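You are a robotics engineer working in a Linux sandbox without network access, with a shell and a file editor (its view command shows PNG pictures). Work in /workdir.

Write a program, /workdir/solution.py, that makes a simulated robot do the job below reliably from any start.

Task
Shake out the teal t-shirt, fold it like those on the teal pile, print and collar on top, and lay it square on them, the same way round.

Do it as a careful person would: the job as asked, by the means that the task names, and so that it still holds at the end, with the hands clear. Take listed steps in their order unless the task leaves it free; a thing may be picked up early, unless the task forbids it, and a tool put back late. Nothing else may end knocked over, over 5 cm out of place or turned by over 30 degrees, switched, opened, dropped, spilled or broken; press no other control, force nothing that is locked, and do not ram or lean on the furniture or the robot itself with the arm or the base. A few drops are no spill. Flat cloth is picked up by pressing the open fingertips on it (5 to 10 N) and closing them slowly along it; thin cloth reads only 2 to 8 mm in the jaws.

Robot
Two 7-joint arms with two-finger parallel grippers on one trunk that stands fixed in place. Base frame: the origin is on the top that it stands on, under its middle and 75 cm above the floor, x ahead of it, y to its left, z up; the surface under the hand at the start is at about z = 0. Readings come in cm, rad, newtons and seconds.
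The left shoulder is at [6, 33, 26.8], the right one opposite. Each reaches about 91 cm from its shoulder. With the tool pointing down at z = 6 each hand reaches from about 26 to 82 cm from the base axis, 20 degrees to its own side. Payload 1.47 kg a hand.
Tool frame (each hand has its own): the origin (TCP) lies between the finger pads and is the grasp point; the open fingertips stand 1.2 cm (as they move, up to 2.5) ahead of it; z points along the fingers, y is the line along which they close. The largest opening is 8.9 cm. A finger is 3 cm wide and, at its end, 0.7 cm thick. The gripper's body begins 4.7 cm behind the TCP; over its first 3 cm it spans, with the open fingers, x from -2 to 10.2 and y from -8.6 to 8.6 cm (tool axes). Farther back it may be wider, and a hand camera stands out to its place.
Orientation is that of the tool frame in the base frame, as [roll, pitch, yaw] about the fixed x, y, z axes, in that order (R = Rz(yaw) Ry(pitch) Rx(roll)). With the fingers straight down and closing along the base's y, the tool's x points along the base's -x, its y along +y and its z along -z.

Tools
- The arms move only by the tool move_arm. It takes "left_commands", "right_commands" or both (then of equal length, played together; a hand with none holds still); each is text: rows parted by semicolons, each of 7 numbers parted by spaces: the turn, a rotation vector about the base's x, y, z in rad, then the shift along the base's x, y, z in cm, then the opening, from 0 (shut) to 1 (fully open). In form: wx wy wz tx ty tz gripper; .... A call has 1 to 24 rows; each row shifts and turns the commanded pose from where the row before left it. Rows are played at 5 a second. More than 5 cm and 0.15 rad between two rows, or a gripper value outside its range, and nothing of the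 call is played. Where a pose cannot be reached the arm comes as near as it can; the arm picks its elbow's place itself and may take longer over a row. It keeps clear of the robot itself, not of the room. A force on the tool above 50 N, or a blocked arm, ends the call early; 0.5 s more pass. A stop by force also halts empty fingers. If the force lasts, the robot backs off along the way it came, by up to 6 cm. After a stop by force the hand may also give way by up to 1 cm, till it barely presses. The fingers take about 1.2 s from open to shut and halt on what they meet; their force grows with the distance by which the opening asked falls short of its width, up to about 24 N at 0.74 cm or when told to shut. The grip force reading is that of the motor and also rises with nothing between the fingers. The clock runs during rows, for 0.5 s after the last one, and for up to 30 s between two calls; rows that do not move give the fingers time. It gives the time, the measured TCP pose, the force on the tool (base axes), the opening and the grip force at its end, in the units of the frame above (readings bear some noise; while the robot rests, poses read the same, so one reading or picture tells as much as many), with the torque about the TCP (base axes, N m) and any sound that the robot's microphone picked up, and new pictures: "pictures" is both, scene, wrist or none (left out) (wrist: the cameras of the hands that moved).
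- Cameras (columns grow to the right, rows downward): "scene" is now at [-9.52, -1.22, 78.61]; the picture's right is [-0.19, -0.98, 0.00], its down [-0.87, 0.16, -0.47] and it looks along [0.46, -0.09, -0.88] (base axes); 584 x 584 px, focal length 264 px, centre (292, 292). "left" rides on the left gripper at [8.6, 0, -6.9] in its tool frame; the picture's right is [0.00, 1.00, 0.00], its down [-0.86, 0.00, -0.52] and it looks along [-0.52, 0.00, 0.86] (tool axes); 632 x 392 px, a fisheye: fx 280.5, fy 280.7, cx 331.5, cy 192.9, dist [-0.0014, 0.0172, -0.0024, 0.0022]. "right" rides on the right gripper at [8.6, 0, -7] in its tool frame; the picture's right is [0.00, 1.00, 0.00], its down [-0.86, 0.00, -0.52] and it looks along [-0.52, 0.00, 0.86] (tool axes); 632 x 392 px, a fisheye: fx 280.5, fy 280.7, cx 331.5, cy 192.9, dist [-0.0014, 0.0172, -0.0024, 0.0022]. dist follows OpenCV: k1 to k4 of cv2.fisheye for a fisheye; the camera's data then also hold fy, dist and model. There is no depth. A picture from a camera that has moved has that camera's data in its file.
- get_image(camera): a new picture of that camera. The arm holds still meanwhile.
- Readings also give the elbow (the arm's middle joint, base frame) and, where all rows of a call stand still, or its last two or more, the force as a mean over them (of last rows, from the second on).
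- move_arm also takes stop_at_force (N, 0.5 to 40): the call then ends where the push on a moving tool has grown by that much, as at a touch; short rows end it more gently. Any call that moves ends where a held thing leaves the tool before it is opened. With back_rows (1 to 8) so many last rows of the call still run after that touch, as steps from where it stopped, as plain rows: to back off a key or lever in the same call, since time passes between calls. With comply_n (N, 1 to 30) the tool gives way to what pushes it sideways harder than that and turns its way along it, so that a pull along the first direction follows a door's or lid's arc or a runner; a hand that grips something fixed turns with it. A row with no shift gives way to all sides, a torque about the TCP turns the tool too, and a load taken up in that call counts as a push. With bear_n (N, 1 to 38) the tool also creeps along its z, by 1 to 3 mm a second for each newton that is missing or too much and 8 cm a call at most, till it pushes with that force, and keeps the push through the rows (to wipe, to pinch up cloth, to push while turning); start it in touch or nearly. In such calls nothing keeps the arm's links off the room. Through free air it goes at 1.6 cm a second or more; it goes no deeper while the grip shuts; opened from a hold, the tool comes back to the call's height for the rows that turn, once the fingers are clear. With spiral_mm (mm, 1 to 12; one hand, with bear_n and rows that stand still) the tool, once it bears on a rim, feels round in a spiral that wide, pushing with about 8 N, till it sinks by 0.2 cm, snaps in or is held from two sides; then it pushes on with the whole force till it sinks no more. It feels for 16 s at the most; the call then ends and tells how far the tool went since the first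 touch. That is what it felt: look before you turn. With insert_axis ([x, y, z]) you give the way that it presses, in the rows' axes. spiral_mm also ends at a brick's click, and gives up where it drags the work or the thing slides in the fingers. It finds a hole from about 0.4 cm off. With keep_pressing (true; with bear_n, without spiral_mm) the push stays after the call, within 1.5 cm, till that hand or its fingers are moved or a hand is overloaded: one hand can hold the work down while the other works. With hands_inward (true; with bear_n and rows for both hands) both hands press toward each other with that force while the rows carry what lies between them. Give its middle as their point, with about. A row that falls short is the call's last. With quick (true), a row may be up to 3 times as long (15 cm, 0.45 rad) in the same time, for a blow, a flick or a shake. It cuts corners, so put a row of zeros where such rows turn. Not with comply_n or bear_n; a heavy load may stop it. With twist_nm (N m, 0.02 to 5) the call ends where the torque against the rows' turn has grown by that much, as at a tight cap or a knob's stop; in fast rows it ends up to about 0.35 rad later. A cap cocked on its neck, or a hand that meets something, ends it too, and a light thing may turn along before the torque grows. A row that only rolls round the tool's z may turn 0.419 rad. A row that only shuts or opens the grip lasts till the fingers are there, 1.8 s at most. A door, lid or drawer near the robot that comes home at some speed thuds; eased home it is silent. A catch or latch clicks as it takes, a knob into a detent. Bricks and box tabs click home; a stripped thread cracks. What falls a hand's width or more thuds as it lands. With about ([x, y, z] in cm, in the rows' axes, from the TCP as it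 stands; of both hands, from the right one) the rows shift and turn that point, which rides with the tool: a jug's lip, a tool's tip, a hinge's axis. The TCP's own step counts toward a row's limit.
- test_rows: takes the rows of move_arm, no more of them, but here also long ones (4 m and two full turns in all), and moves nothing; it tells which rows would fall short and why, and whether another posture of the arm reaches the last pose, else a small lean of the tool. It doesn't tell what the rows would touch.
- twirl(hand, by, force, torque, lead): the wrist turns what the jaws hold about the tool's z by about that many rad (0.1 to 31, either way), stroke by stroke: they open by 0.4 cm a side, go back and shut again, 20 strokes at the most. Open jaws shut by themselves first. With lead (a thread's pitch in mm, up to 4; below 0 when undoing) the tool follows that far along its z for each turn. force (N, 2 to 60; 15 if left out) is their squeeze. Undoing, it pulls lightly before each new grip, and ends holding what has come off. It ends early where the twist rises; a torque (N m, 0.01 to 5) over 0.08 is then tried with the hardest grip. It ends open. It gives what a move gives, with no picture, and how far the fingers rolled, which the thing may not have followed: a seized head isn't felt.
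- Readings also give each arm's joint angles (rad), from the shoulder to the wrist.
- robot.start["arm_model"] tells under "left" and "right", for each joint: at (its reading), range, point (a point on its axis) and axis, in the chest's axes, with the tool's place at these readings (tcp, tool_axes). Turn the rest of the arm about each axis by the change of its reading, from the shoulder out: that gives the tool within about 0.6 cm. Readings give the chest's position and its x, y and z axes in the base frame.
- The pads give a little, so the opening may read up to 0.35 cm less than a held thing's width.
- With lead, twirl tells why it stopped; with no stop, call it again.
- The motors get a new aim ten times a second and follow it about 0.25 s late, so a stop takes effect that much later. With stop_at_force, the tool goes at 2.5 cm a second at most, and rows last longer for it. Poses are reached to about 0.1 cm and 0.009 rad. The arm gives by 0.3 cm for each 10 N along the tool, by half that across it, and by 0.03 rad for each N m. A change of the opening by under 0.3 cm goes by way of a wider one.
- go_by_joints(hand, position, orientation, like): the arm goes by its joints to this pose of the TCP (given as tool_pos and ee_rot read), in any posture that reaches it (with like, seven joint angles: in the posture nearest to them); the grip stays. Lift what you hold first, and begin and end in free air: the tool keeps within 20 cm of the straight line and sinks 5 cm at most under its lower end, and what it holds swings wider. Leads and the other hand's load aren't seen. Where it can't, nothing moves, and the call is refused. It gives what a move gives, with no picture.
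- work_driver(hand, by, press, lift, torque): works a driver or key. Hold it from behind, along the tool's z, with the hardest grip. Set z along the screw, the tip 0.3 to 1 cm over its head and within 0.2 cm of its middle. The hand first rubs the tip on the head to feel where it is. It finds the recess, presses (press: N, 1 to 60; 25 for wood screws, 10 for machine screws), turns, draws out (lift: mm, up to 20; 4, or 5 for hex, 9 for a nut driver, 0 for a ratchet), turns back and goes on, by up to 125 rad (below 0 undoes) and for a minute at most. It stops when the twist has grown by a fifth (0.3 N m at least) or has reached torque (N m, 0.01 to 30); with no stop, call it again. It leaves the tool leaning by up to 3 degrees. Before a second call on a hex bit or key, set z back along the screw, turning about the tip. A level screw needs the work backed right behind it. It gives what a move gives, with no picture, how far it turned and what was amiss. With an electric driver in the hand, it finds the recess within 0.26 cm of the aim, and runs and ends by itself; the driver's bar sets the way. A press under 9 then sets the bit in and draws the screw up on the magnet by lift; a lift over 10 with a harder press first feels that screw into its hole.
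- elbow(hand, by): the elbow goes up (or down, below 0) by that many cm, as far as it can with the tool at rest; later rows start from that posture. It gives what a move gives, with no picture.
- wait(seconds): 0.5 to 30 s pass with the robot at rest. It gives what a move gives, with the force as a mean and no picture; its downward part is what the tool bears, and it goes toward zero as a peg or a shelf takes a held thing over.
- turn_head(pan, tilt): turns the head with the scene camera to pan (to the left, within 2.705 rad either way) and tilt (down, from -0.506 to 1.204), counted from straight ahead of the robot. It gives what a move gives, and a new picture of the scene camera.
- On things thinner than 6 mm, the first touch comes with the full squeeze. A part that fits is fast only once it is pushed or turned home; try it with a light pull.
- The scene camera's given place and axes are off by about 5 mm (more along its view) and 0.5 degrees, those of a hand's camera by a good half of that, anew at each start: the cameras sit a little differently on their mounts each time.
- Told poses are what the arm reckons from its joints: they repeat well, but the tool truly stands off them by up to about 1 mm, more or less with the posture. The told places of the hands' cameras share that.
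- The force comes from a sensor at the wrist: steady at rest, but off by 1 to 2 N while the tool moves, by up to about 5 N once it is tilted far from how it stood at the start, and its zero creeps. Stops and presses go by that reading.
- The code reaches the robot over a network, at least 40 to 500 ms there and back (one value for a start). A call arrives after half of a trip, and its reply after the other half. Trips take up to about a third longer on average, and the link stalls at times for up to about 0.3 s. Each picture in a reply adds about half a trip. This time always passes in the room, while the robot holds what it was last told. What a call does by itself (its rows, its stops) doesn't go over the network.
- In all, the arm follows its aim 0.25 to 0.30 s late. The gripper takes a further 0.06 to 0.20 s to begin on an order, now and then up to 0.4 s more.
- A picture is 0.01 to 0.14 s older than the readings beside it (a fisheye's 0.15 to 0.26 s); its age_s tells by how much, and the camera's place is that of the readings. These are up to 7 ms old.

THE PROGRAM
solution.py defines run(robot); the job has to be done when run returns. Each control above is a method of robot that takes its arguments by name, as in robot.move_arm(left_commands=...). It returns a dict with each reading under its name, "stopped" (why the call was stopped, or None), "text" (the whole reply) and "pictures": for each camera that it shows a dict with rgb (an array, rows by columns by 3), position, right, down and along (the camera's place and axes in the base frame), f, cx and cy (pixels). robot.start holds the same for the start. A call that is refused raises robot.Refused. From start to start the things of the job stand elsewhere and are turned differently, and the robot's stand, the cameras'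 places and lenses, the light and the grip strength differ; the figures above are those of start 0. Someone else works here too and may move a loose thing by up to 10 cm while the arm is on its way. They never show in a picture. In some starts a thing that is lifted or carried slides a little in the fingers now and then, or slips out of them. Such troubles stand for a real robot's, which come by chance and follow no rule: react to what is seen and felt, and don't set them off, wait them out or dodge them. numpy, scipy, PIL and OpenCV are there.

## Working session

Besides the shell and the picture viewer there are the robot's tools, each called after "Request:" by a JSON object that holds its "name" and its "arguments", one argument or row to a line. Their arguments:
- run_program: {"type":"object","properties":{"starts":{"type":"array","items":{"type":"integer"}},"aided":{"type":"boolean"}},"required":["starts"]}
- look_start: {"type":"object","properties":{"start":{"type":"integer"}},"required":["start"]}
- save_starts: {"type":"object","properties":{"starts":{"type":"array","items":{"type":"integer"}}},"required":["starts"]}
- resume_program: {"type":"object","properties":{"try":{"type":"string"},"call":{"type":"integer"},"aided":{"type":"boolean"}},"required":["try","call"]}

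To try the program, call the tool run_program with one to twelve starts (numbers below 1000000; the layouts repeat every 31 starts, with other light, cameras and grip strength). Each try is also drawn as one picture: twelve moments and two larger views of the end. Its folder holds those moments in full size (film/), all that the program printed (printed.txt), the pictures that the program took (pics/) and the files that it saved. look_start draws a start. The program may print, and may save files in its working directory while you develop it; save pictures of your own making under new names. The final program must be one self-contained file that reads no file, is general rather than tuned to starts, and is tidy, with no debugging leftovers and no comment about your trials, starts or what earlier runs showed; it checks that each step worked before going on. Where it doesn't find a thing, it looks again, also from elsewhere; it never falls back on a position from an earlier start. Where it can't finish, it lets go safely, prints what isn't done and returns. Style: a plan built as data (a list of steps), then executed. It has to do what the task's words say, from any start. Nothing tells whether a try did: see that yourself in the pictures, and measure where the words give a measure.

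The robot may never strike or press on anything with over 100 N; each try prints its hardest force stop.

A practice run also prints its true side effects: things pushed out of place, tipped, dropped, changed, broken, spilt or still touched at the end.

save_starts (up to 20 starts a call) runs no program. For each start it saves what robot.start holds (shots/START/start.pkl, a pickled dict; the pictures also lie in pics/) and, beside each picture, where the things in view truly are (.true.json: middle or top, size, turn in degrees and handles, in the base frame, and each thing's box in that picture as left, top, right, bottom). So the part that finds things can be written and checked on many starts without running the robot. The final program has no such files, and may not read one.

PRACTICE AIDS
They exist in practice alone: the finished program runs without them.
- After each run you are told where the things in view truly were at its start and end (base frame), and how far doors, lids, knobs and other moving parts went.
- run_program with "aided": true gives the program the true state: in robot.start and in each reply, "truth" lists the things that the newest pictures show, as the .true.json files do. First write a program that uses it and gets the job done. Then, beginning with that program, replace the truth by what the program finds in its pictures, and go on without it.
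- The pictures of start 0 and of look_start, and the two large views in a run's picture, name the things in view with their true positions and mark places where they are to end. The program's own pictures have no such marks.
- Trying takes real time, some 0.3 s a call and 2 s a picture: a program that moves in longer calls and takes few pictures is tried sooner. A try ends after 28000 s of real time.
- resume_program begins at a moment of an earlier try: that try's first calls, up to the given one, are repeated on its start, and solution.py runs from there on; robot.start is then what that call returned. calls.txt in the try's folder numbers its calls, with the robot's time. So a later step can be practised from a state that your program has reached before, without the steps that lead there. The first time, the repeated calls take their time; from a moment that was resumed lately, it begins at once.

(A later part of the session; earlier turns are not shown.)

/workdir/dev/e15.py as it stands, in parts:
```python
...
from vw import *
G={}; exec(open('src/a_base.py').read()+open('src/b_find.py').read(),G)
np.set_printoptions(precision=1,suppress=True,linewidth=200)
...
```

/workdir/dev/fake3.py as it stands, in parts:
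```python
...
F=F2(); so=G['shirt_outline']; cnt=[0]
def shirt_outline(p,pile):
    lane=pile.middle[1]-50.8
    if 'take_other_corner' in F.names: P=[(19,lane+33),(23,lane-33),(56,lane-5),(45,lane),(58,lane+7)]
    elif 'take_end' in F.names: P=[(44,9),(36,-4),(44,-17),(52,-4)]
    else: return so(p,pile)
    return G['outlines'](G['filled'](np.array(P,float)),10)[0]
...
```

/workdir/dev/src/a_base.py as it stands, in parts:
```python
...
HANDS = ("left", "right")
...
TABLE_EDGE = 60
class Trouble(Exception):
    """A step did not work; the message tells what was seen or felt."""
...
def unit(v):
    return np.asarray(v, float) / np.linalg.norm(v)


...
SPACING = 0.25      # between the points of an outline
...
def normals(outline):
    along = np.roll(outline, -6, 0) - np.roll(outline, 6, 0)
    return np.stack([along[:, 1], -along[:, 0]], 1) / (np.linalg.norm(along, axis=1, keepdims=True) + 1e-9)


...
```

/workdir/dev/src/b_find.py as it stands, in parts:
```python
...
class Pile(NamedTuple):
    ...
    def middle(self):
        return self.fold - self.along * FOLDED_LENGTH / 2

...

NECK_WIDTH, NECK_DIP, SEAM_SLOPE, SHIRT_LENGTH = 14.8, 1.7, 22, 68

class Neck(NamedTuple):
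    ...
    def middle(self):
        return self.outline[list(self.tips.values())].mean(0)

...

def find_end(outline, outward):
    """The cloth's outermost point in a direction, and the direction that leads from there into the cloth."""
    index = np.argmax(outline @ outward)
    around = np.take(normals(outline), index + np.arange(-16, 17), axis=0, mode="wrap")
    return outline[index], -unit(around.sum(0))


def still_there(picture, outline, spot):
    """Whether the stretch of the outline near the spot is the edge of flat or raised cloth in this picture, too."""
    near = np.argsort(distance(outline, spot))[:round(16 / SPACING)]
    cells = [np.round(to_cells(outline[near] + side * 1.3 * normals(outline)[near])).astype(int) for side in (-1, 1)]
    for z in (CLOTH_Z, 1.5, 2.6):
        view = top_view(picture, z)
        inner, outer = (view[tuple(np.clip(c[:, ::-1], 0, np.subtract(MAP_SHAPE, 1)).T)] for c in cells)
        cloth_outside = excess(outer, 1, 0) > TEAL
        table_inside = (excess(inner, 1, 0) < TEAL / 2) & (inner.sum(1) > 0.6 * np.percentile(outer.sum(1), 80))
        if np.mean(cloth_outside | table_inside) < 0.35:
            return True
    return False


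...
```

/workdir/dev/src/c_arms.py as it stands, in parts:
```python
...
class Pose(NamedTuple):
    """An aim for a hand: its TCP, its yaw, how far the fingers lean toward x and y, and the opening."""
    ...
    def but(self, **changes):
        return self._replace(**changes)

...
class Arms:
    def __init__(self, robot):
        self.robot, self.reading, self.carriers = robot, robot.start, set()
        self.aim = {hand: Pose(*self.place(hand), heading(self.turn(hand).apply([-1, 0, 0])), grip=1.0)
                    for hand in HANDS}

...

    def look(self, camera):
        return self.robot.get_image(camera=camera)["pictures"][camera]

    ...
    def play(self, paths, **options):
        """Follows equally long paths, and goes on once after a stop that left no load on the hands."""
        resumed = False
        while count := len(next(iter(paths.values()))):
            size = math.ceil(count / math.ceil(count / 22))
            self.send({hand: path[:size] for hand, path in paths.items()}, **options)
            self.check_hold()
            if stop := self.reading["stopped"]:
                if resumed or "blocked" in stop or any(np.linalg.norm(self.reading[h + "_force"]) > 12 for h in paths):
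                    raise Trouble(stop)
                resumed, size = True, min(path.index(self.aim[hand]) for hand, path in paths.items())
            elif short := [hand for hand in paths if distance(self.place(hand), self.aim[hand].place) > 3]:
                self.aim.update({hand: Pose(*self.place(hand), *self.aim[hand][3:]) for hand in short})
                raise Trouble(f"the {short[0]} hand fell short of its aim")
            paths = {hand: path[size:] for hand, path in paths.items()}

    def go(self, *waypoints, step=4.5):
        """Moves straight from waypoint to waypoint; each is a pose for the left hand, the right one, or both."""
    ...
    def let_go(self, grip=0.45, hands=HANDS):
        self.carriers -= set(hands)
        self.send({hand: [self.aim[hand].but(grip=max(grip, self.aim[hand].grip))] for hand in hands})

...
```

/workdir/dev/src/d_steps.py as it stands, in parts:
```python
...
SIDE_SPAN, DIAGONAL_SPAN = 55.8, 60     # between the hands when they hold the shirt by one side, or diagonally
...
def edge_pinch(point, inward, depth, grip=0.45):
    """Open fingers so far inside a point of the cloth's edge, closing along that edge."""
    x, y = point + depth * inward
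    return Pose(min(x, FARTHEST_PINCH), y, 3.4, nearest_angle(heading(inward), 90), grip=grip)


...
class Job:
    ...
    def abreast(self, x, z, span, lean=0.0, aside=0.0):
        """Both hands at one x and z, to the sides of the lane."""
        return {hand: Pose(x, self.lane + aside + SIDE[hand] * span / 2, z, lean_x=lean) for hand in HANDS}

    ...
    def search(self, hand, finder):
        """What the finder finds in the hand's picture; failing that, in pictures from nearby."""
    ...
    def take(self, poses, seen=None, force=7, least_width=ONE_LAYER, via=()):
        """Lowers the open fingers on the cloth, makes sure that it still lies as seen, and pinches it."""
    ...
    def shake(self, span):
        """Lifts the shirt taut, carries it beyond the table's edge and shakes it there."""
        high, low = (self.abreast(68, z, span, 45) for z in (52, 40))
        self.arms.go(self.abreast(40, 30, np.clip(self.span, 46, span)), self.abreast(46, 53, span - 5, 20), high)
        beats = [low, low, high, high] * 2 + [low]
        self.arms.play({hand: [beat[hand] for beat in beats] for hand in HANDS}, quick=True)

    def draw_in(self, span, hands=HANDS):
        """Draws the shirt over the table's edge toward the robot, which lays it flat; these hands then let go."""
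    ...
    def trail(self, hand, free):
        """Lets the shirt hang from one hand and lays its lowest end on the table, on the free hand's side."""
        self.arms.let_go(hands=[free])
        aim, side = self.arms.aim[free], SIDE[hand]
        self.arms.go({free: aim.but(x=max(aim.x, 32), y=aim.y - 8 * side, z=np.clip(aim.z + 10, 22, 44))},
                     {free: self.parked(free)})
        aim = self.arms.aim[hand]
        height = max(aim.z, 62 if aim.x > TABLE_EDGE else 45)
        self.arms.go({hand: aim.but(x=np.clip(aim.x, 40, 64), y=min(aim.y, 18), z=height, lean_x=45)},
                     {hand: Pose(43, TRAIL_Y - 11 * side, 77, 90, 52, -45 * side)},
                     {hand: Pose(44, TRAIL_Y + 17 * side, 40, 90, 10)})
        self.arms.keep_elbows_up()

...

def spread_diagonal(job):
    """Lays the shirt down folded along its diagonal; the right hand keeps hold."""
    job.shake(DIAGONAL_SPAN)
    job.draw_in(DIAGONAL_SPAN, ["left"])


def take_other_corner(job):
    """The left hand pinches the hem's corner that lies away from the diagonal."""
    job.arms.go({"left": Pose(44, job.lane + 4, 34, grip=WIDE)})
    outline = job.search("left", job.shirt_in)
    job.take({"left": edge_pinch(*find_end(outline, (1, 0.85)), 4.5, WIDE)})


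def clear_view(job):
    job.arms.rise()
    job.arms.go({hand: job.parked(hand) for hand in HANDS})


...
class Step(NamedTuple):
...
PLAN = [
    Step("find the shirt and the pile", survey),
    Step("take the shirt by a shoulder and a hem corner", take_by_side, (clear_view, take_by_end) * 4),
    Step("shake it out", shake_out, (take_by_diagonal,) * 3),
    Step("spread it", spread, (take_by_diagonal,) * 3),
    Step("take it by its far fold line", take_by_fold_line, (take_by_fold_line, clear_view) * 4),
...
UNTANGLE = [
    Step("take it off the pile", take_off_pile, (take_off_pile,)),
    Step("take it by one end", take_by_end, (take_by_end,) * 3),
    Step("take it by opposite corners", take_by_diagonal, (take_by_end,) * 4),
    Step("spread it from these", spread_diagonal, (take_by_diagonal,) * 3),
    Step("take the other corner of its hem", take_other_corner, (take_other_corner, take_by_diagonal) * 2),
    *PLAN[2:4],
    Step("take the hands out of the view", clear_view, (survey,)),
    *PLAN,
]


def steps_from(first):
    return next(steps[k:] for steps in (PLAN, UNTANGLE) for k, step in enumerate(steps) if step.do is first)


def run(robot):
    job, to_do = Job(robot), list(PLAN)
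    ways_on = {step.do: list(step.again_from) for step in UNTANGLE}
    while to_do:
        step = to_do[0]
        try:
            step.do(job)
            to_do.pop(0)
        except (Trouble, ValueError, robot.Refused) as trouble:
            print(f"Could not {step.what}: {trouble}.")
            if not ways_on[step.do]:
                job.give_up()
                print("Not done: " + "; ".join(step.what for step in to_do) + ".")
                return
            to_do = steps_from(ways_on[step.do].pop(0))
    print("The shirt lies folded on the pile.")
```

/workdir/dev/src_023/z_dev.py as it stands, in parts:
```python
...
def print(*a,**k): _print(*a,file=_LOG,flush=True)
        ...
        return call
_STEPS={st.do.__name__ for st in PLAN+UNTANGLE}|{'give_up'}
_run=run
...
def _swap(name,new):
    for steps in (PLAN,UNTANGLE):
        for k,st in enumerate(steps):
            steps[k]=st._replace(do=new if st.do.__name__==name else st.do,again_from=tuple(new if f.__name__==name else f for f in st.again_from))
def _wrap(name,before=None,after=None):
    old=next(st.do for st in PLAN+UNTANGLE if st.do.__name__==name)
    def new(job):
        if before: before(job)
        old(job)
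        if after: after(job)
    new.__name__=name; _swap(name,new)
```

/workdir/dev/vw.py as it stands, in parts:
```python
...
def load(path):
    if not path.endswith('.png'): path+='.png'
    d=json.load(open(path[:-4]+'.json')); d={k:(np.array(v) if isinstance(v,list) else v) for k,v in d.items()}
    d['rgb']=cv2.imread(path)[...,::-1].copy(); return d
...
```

View /workdir/view/v.jpg

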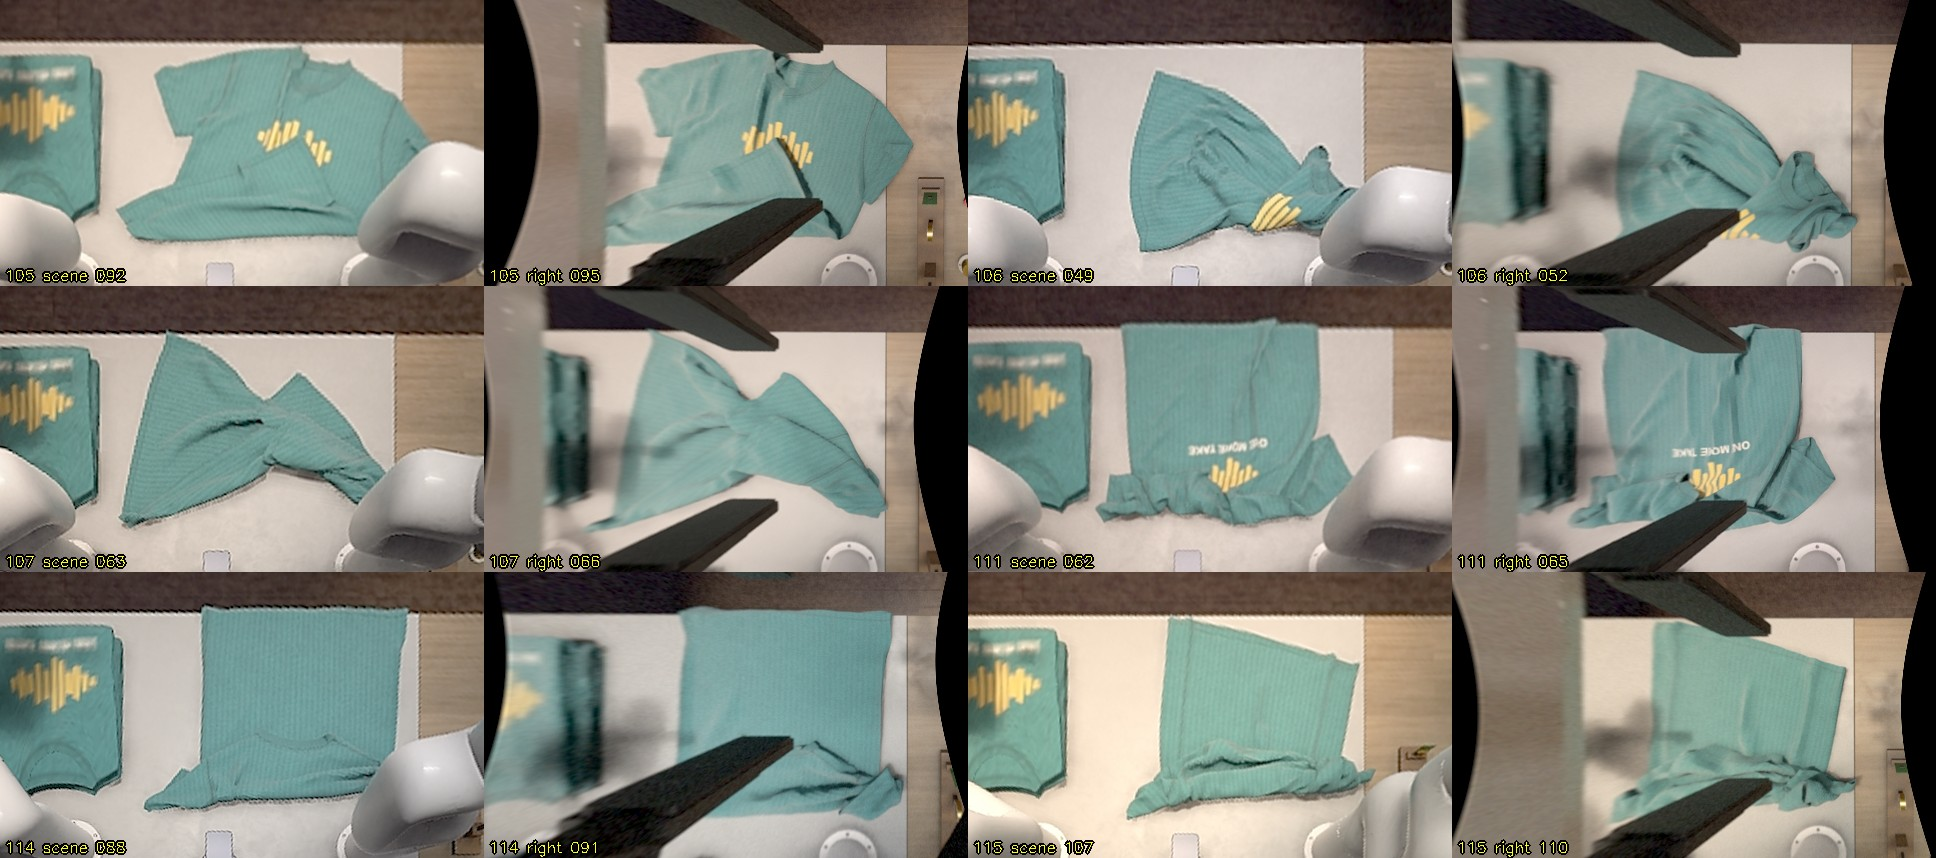

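```bash
cd /workdir/dev; rm -rf src_024; cp -r src src_024; python3 - <<'P'
def rep(a,b):
    global s
    assert s.count(a)==1,(a,s.count(a))
    s=s.replace(a,b)
p='src/d_steps.py'; s=open(p).read()
rep('''        height = max(aim.z, 62 if aim.x > TABLE_EDGE else 45)
        self.arms.go({hand: aim.but(x=np.clip(aim.x, 40, 64), y=min(aim.y, 18), z=height, lean_x=45)},
''','''        x, z, lean = (64, 62, 45) if aim.x > TABLE_EDGE else (48, max(aim.z, 40), 10)
        self.arms.go({hand: aim.but(x=x, y=min(aim.y, 15), z=z, lean_x=lean)},
''')
rep('''        beats = [low, low, high, high] * 2 + [low]
''','''        if self.arms.load(HANDS) > 12:
            raise Trouble("there is too little cloth between the hands")
        beats = [low, low, high, high] * 2 + [low]
''')
a=s.index('def spread_diagonal'); b=s.index('def clear_view')
s=s[:a]+'''def spread_diagonal(job):
    """Lays the shirt down with its hanging sleeve away from the robot; the left hand keeps the hem's corner."""
    job.shake(DIAGONAL_SPAN)
    job.draw_in(DIAGONAL_SPAN, ["right"])


def take_by_shoulder(job):
    """The right hand pinches the far shoulder, which is on the same side as the corner in the left hand."""
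    job.arms.go({"right": Pose(46, job.lane - 28, 36, grip=0.45)})
    job.take({"right": edge_pinch(*find_shoulder(job.search("right", job.shirt_in)), 2.5)})


'''+s[b:]
rep('''    Step("take the other corner of its hem", take_other_corner, (take_other_corner, take_by_diagonal) * 2),
    *PLAN[2:4],
    Step("take the hands out of the view", clear_view, (survey,)),
    *PLAN,
]
''','''    Step("take it by a shoulder again", take_by_shoulder, (take_by_shoulder, take_by_diagonal) * 2),
    *PLAN[2:],
]

LOOK_AGAIN = [Step("take the hands out of the view", clear_view, (survey,)), *PLAN]
''')
rep('''    return next(steps[k:] for steps in (PLAN, UNTANGLE) for k, step in enumerate(steps) if step.do is first)''',
'''    return next(steps[k:] for steps in (LOOK_AGAIN, UNTANGLE) for k, step in enumerate(steps) if step.do is first)''')
rep("for step in UNTANGLE}","for step in LOOK_AGAIN + UNTANGLE}")
rep("            if not ways_on[step.do]:","            if job.arms.blocked or not ways_on[step.do]:")
open(p,'w').write(s)

p='src/c_arms.py'; s=open(p).read()
rep("        self.robot, self.reading, self.carriers = robot, robot.start, set()\n","        self.robot, self.reading, self.carriers, self.blocked = robot, robot.start, set(), False\n")
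rep('''    def look(self, camera):''','''    def load(self, hands):
        return max(np.linalg.norm(self.reading[hand + "_force"]) for hand in hands)

    def look(self, camera):''')
rep('''                if resumed or "blocked" in stop or any(np.linalg.norm(self.reading[h + "_force"]) > 12 for h in paths):
''','''                self.blocked = "blocked" in stop
                if resumed or self.blocked or self.load(paths) > 12:
''')
open(p,'w').write(s)

p='src/b_find.py'; s=open(p).read()
rep("NECK_WIDTH, NECK_DIP, SEAM_SLOPE, SHIRT_LENGTH = 14.8, 1.7, 22, 68","NECK_WIDTH, NECK_DIP, SEAM_SLOPE, SLEEVE_LENGTH, SHIRT_LENGTH = 14.8, 1.7, 22, 20, 68")
a=s.index('def find_end'); b=s.index('def still_there')
s=s[:a]+'''def on_edge(outline, index):
    """A point of the outline, and the direction that leads from there into the cloth."""
    return outline[index], -unit(np.take(normals(outline), index + np.arange(-16, 17), axis=0, mode="wrap").sum(0))


def find_end(outline, outward):
    return on_edge(outline, np.argmax(outline @ outward))


def find_shoulder(outline):
    """The edge a sleeve's length to the right of the tip of the sleeve that lies farthest away."""
    return on_edge(outline, np.argmax(outline @ (1, 0.3)) - round(SLEEVE_LENGTH / SPACING))


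'''+s[b:]
open(p,'w').write(s)
p='src/z_dev.py'; s=open(p).read()
s=s.replace("PLAN+UNTANGLE","LOOK_AGAIN+UNTANGLE").replace("for steps in (PLAN,UNTANGLE):","for steps in (PLAN,UNTANGLE,LOOK_AGAIN):")
open(p,'w').write(s)
s=open('fake3.py').read().replace("'take_other_corner' in F.names","'take_by_shoulder' in F.names").replace("P=[(19,lane+33),(23,lane-33),(56,lane-5),(45,lane),(58,lane+7)]","P=[(19,lane+33),(23,lane-33),(47,lane-22),(58,lane+3),(45,lane+10)]")
open('fake3.py','w').write(s)
P
cat > v9.py <<'P'
DROP={105:(['left'],'spread'),106:(['right'],'spread'),107:(['right'],'fold_sides'),108:(['left','right'],'fold_sides'),111:(['left'],'fold_sides'),114:(['right'],'lay_on_pile'),115:([],'inspect'),
      113:(['left'],'shake_out'),116:(['right'],'shake_out'),117:([],'take_by_side')}
def _variant(S,proxy):
    drop=DROP.get(S); done=[]; print('variant',drop)
    def hook(tag,name,kw):
        if drop and done and proxy.t>done[0]+(125 if S in(115,114) else 175): raise _Enough
        if not drop and tag in ('take_by_diagonal','take_by_end','take_off_pile'): raise _Enough
    proxy.hook=hook
    def induce(job):
        if done: return
        done.append(proxy.t); a=job.arms
        if drop[1]=='fold_sides': a.go(job.abreast(50,20,job.span),job.abreast(49.5,54 if len(drop[0])==1 else 35,job.span+2,20))
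        if drop[1]=='shake_out': a.go(job.abreast(40,30,46))
        if drop[0]: a.let_go(hands=drop[0])
        raise Trouble('induced')
    if drop:
        if S==117:
            for steps in (PLAN,UNTANGLE,LOOK_AGAIN):
                for k,st in enumerate(steps):
                    if st.do.__name__=='take_by_side': steps[k]=st._replace(again_from=st.again_from[1:])
        _wrap(drop[1],before=induce)
        def stop(job):
            if done: raise _Enough
        _wrap('take_by_half_line',after=stop)
    def side(job):
        if drop: return
        a=job.arms; y=job.pile.middle[1]
        for s in (-1,1):
            a.go({'left':Pose(42,y+s*14,30,180,grip=1)}); a.look('left')
    _wrap('inspect',before=side)
P
./mk2.sh v9.py; cd /tmp; for s in 105 106 107 108 111 113 114 115 116 117 118; do echo == $s; python3 /workdir/dev/fake3.py $s 0 2>&1 | grep -v 'short 0.0' | sort | uniq -c | head -8; grep -E "^(Could|Not|The|enough|Trace)" log.txt;  grep -oE 'e\[ *-[0-9]+' log.txt | tr -d 'e[ ' | sort -n | head -1; done; awk 'length>120' /workdir/dev/src/[a-d]*.py
```

```text
== 105
Could not spread it: induced.
enough
-2
== 106
Could not spread it: induced.
enough
-2
== 107
Could not fold its sides under: induced.
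enough
-2
== 108
Could not fold its sides under: induced.
Could not take it by opposite corners: no hand holds it.
enough
-2
== 111
Could not fold its sides under: induced.
enough
-2
== 113
Could not shake it out: induced.
enough
-3
== 114
Could not lay it on the pile: induced.
enough
-2
== 115
Could not see that it lies square: induced.
enough
-4
== 116
Could not shake it out: induced.
enough
-3
== 117
Could not take the shirt by a shoulder and a hem corner: induced.
enough
== 118
The shirt lies folded on the pile.
-4
```

Request:
{"name": "run_program", "arguments": {
  "starts": [105,106,107,108,111,113,114,115,116,117,118,119],
  "aided": true
}}

```text
start 105: the program ran to its end; ended at 187 s after 88 calls; force stops 0; side effects: studio tee is still touched; picture: runs/025_start105/film.png
truly, at the start (base frame, cm): teal t-shirt middle [27.6, -1.9, 2.1], its own corners (two of the hem, then the upper outer ends) [[20.0, 1.2, 0.2], [31.2, 21.4, 0.2], [48.7, -13.8, 1.8], [11.4, 6.2, 0.3]], the middle of its top edge [25.0, -23.4, 0.2], 40% lying open; folded teal t-shirt middle [36.7, 41.4, 2.9], turned 91.0 degrees; folded teal t-shirt middle [34.9, 40.9, 0.9], turned 89.0 degrees
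truly, at the end (base frame, cm): teal t-shirt middle [40.7, -13.4, 0.8], its own corners (two of the hem, then the upper outer ends) [[43.0, 20.1, 0.2], [35.1, 19.7, 0.2], [48.9, -27.7, 0.1], [32.0, -28.7, 0.5]], the middle of its top edge [41.5, -42.1, 0.2], 44% lying open; circuit card middle [26.9, -51.5, 4.0], turned 90.0 degrees; microphone capsule middle [19.8, -51.5, 3.4], turned 90.0 degrees; parts rack middle [17.0, -51.5, 2.2], turned 90.0 degrees

start 106: the program ran to its end; ended at 205 s after 71 calls; force stops 0; side effects: none; picture: runs/025_start106/film.png
truly, at the start (base frame, cm): teal t-shirt middle [34.0, -0.6, 2.1], its own corners (two of the hem, then the upper outer ends) [[26.4, 2.7, 0.2], [38.3, 22.5, 0.2], [54.7, -13.2, 1.8], [18.0, 8.0, 0.3]], the middle of its top edge [30.7, -22.0, 0.2], 40% lying open; folded teal t-shirt middle [36.7, 41.4, 2.9], turned 91.0 degrees; folded teal t-shirt middle [34.9, 40.9, 0.9], turned 89.0 degrees
truly, at the end (base frame, cm): teal t-shirt middle [27.8, -14.7, 1.2], its own corners (two of the hem, then the upper outer ends) [[60.7, -33.6, 1.3], [21.1, -34.1, 2.0], [24.5, 20.2, 2.6], [31.6, -39.1, 0.6]], the middle of its top edge [34.6, -3.3, 0.2], 36% lying open; folded teal t-shirt middle [36.7, 41.4, 2.9], turned 91.0 degrees; folded teal t-shirt middle [34.9, 40.9, 0.9], turned 89.0 degrees; circuit card middle [26.9, -51.5, 4.0], turned 90.0 degrees; pop screen middle [9.5, -51.5, 10.3], turned 90.0 degrees; microphone capsule middle [19.8, -51.5, 3.4], turned 90.0 degrees

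start 107: the program ran to its end; ended at 220 s after 121 calls; force stops 1, the hardest at 50 N; side effects: studio tee is still touched; picture: runs/025_start107/film.png
truly, at the start (base frame, cm): teal t-shirt middle [29.4, -1.7, 2.1], its own corners (two of the hem, then the upper outer ends) [[21.9, 1.7, 0.2], [33.9, 21.4, 0.2], [50.0, -14.5, 1.8], [13.5, 7.1, 0.3]], the middle of its top edge [25.9, -23.1, 0.2], 40% lying open; folded teal t-shirt middle [36.7, 41.4, 2.9], turned 91.0 degrees; folded teal t-shirt middle [34.9, 40.9, 0.9], turned 89.0 degrees; circuit card middle [26.9, -51.5, 4.0], turned 90.0 degrees
truly, at the end (base frame, cm): teal t-shirt middle [44.3, -13.6, 9.3], its own corners (two of the hem, then the upper outer ends) [[54.1, -12.0, 0.2], [48.9, -26.7, 28.2], [47.8, -21.3, 0.1], [46.4, 13.7, 2.7]], the middle of its top edge [42.0, -11.8, 0.1], 18% lying open; folded teal t-shirt middle [36.7, 41.4, 2.9], turned 91.0 degrees; folded teal t-shirt middle [34.9, 40.9, 0.9], turned 89.0 degrees

start 108: the program ran to its end; ended at 223 s after 124 calls; force stops 0; side effects: studio tee is still touched; picture: runs/025_start108/film.png
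truly, at the start (base frame, cm): teal t-shirt middle [28.6, -2.1, 2.1], its own corners (two of the hem, then the upper outer ends) [[20.9, 0.9, 0.2], [31.8, 21.2, 0.2], [49.9, -13.7, 1.8], [12.2, 5.7, 0.3]], the middle of its top edge [26.4, -23.7, 0.2], 40% lying open; folded teal t-shirt middle [36.7, 41.4, 2.9], turned 91.0 degrees; folded teal t-shirt middle [34.9, 40.9, 0.9], turned 89.0 degrees; circuit card middle [26.9, -51.5, 4.0], turned 90.0 degrees; microphone capsule middle [19.8, -51.5, 3.4], turned 90.0 degrees
truly, at the end (base frame, cm): teal t-shirt middle [41.8, -14.1, 9.5], its own corners (two of the hem, then the upper outer ends) [[46.3, -6.0, 1.6], [46.0, 8.9, 0.2], [38.3, -3.0, 0.1], [45.2, -17.7, 37.9]], the middle of its top edge [46.5, -26.7, 5.3], 18% lying open; folded teal t-shirt middle [34.9, 40.9, 0.9], turned 89.0 degrees; folded teal t-shirt middle [36.7, 41.4, 2.9], turned 91.0 degrees

start 111: the program ran to its end; ended at 215 s after 122 calls; force stops 0; side effects: none; picture: runs/025_start111/film.png
truly, at the start (base frame, cm): teal t-shirt middle [28.8, -7.4, 2.1], its own corners (two of the hem, then the upper outer ends) [[21.5, -3.5, 0.2], [34.9, 15.4, 0.2], [48.5, -21.5, 1.8], [13.5, 2.4, 0.3]], the middle of its top edge [23.9, -28.5, 0.2], 40% lying open; folded teal t-shirt middle [36.7, 36.4, 2.9], turned 91.0 degrees; folded teal t-shirt middle [34.9, 35.9, 0.9], turned 89.0 degrees; circuit card middle [26.9, -56.5, 4.0], turned 90.0 degrees
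truly, at the end (base frame, cm): teal t-shirt middle [35.5, -16.2, 0.9], its own corners (two of the hem, then the upper outer ends) [[16.3, 17.0, 0.2], [53.6, 5.9, 0.2], [37.4, -48.0, 0.8], [59.6, -11.0, 0.8]], the middle of its top edge [36.1, -40.7, 0.2], 48% lying open; folded teal t-shirt middle [36.7, 36.4, 2.9], turned 91.0 degrees; folded teal t-shirt middle [34.9, 35.9, 0.9], turned 89.0 degrees; circuit card middle [26.9, -56.5, 4.0], turned 90.0 degrees

start 113: the program ran to its end; ended at 195 s after 102 calls; force stops 0; side effects: none; picture: runs/025_start113/film.png
truly, at the start (base frame, cm): teal t-shirt middle [31.3, -1.1, 2.1], its own corners (two of the hem, then the upper outer ends) [[23.8, 2.4, 0.2], [36.0, 22.0, 0.2], [51.8, -14.0, 1.8], [15.4, 7.7, 0.3]], the middle of its top edge [27.7, -22.5, 0.2], 40% lying open; folded teal t-shirt middle [36.6, 41.4, 2.9], turned 91.0 degrees; folded teal t-shirt middle [34.9, 40.9, 0.9], turned 89.0 degrees
truly, at the end (base frame, cm): teal t-shirt middle [39.0, -11.0, -0.2], its own corners (two of the hem, then the upper outer ends) [[17.5, 24.4, 0.3], [57.2, 24.8, 0.2], [62.0, -28.8, -12.0], [36.1, -26.7, 1.1]], the middle of its top edge [36.6, -41.1, 0.2], 79% lying open; folded teal t-shirt middle [36.6, 41.4, 2.9], turned 91.0 degrees; folded teal t-shirt middle [34.9, 40.9, 0.9], turned 89.0 degrees

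start 114: the program ran to its end; ended at 197 s after 87 calls; force stops 0; side effects: studio tee is still touched; picture: runs/025_start114/film.png
truly, at the start (base frame, cm): teal t-shirt middle [27.7, -8.9, 2.1], its own corners (two of the hem, then the upper outer ends) [[19.8, -6.4, 0.2], [29.3, 14.6, 0.2], [49.8, -18.9, 1.8], [10.8, -2.2, 0.3]], the middle of its top edge [27.0, -30.5, 0.2], 40% lying open; folded teal t-shirt middle [36.7, 36.4, 2.9], turned 91.0 degrees; folded teal t-shirt middle [34.9, 35.9, 0.9], turned 89.0 degrees
truly, at the end (base frame, cm): teal t-shirt middle [41.1, -15.7, 0.9], its own corners (two of the hem, then the upper outer ends) [[46.2, 6.9, 0.8], [35.7, 14.8, 0.2], [49.2, -30.1, 0.1], [32.4, -30.4, 1.7]], the middle of its top edge [42.4, -43.8, 0.2], 41% lying open; circuit card middle [26.9, -56.5, 4.0], turned 90.0 degrees

start 115: the program ran to its end; ended at 241 s after 92 calls; force stops 4, the hardest at 54 N; side effects: studio tee is still touched; picture: runs/025_start115/film.png
truly, at the start (base frame, cm): teal t-shirt middle [28.7, -3.6, 2.1], its own corners (two of the hem, then the upper outer ends) [[21.5, 0.4, 0.2], [34.9, 19.1, 0.2], [48.3, -17.8, 1.8], [13.5, 6.3, 0.3]], the middle of its top edge [23.7, -24.6, 0.2], 40% lying open; folded teal t-shirt middle [36.7, 41.4, 2.9], turned 91.0 degrees; folded teal t-shirt middle [34.9, 40.9, 0.9], turned 89.0 degrees
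truly, at the end (base frame, cm): teal t-shirt middle [45.3, -11.1, 8.9], its own corners (two of the hem, then the upper outer ends) [[45.4, 8.4, 0.4], [48.3, 16.1, 0.7], [48.5, -3.0, 3.7], [48.6, -26.6, 9.5]], the middle of its top edge [46.2, -15.9, 32.0], 20% lying open; folded teal t-shirt middle [34.9, 40.9, 0.9], turned 89.0 degrees; folded teal t-shirt middle [36.7, 41.4, 2.9], turned 91.0 degrees

start 116: the program ran to its end; ended at 191 s after 118 calls; force stops 1, the hardest at 50 N; side effects: studio tee is still touched; picture: runs/025_start116/film.png
truly, at the start (base frame, cm): teal t-shirt middle [27.9, -1.5, 2.1], its own corners (two of the hem, then the upper outer ends) [[20.3, 1.6, 0.2], [31.4, 21.8, 0.2], [49.1, -13.3, 1.8], [11.6, 6.5, 0.3]], the middle of its top edge [25.4, -23.0, 0.2], 40% lying open; folded teal t-shirt middle [36.7, 41.4, 2.9], turned 91.0 degrees; folded teal t-shirt middle [34.9, 40.9, 0.9], turned 89.0 degrees; circuit card middle [26.9, -51.5, 4.0], turned 90.0 degrees
truly, at the end (base frame, cm): teal t-shirt middle [37.2, -11.7, 0.7], its own corners (two of the hem, then the upper outer ends) [[15.9, 22.6, 0.2], [53.1, 21.9, 0.2], [62.3, -34.4, -0.6], [38.5, -22.3, 1.0]], the middle of its top edge [35.0, -36.1, 0.5], 70% lying open; folded teal t-shirt middle [36.7, 41.4, 2.9], turned 91.0 degrees; folded teal t-shirt middle [34.9, 40.9, 0.9], turned 89.0 degrees; microphone capsule middle [19.8, -51.5, 3.4], turned 90.0 degrees

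start 117: the program ran to its end; ended at 177 s after 68 calls; force stops 0; side effects: studio tee is still touched; picture: runs/025_start117/film.png
truly, at the start (base frame, cm): teal t-shirt middle [31.0, -4.4, 2.1], its own corners (two of the hem, then the upper outer ends) [[23.1, -2.1, 0.2], [32.1, 19.1, 0.2], [53.2, -14.0, 1.8], [14.0, 1.9, 0.3]], the middle of its top edge [30.7, -26.1, 0.2], 40% lying open; folded teal t-shirt middle [36.7, 41.4, 2.9], turned 91.0 degrees; folded teal t-shirt middle [34.9, 40.9, 0.9], turned 89.0 degrees
truly, at the end (base frame, cm): teal t-shirt middle [43.4, -14.5, 9.2], its own corners (two of the hem, then the upper outer ends) [[46.1, -6.1, 1.7], [51.5, -19.2, 21.0], [46.5, -26.3, 0.3], [35.1, 6.3, 0.1]], the middle of its top edge [51.7, -4.1, 2.2], 16% lying open; folded teal t-shirt middle [36.7, 41.4, 2.9], turned 91.0 degrees; folded teal t-shirt middle [34.9, 40.9, 0.9], turned 89.0 degrees

start 118: the program ran to its end; ended at 107 s after 52 calls; force stops 0; side effects: none; picture: runs/025_start118/film.png
truly, at the start (base frame, cm): teal t-shirt middle [32.2, -2.2, 2.1], its own corners (two of the hem, then the upper outer ends) [[24.6, 1.1, 0.2], [36.4, 20.9, 0.2], [52.9, -14.7, 1.8], [16.1, 6.3, 0.3]], the middle of its top edge [29.0, -23.7, 0.2], 40% lying open; folded teal t-shirt middle [36.7, 41.4, 2.9], turned 91.0 degrees; folded teal t-shirt middle [34.9, 40.9, 0.9], turned 89.0 degrees
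truly, at the end (base frame, cm): teal t-shirt middle [38.4, 41.2, 5.2], its own corners (two of the hem, then the upper outer ends) [[23.8, 33.7, 5.0], [23.5, 46.6, 4.6], [30.7, 42.2, 4.8], [28.8, 46.8, 6.1]], the middle of its top edge [20.8, 40.7, 4.1], 27% lying open; folded teal t-shirt middle [36.7, 41.4, 2.9], turned 91.0 degrees; folded teal t-shirt middle [34.9, 40.9, 0.9], turned 89.0 degrees

start 119: the program ran to its end; ended at 114 s after 51 calls; force stops 0; side effects: none; picture: runs/025_start119/film.png
truly, at the start (base frame, cm): teal t-shirt middle [27.8, -2.5, 2.1], its own corners (two of the hem, then the upper outer ends) [[20.3, 0.9, 0.2], [32.4, 20.6, 0.2], [48.4, -15.3, 1.8], [11.9, 6.3, 0.3]], the middle of its top edge [24.3, -23.9, 0.2], 40% lying open; folded teal t-shirt middle [36.7, 41.4, 2.9], turned 91.0 degrees; folded teal t-shirt middle [34.9, 40.9, 0.9], turned 89.0 degrees; circuit card middle [26.9, -51.5, 4.0], turned 90.0 degrees
truly, at the end (base frame, cm): teal t-shirt middle [38.0, 41.3, 5.3], its own corners (two of the hem, then the upper outer ends) [[24.6, 31.8, 4.1], [26.3, 47.8, 5.9], [29.3, 41.6, 4.4], [29.5, 48.1, 6.7]], the middle of its top edge [19.8, 39.6, 4.1], 28% lying open; folded teal t-shirt middle [36.7, 41.4, 2.9], turned 91.0 degrees; folded teal t-shirt middle [34.9, 40.9, 0.9], turned 89.0 degrees
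```

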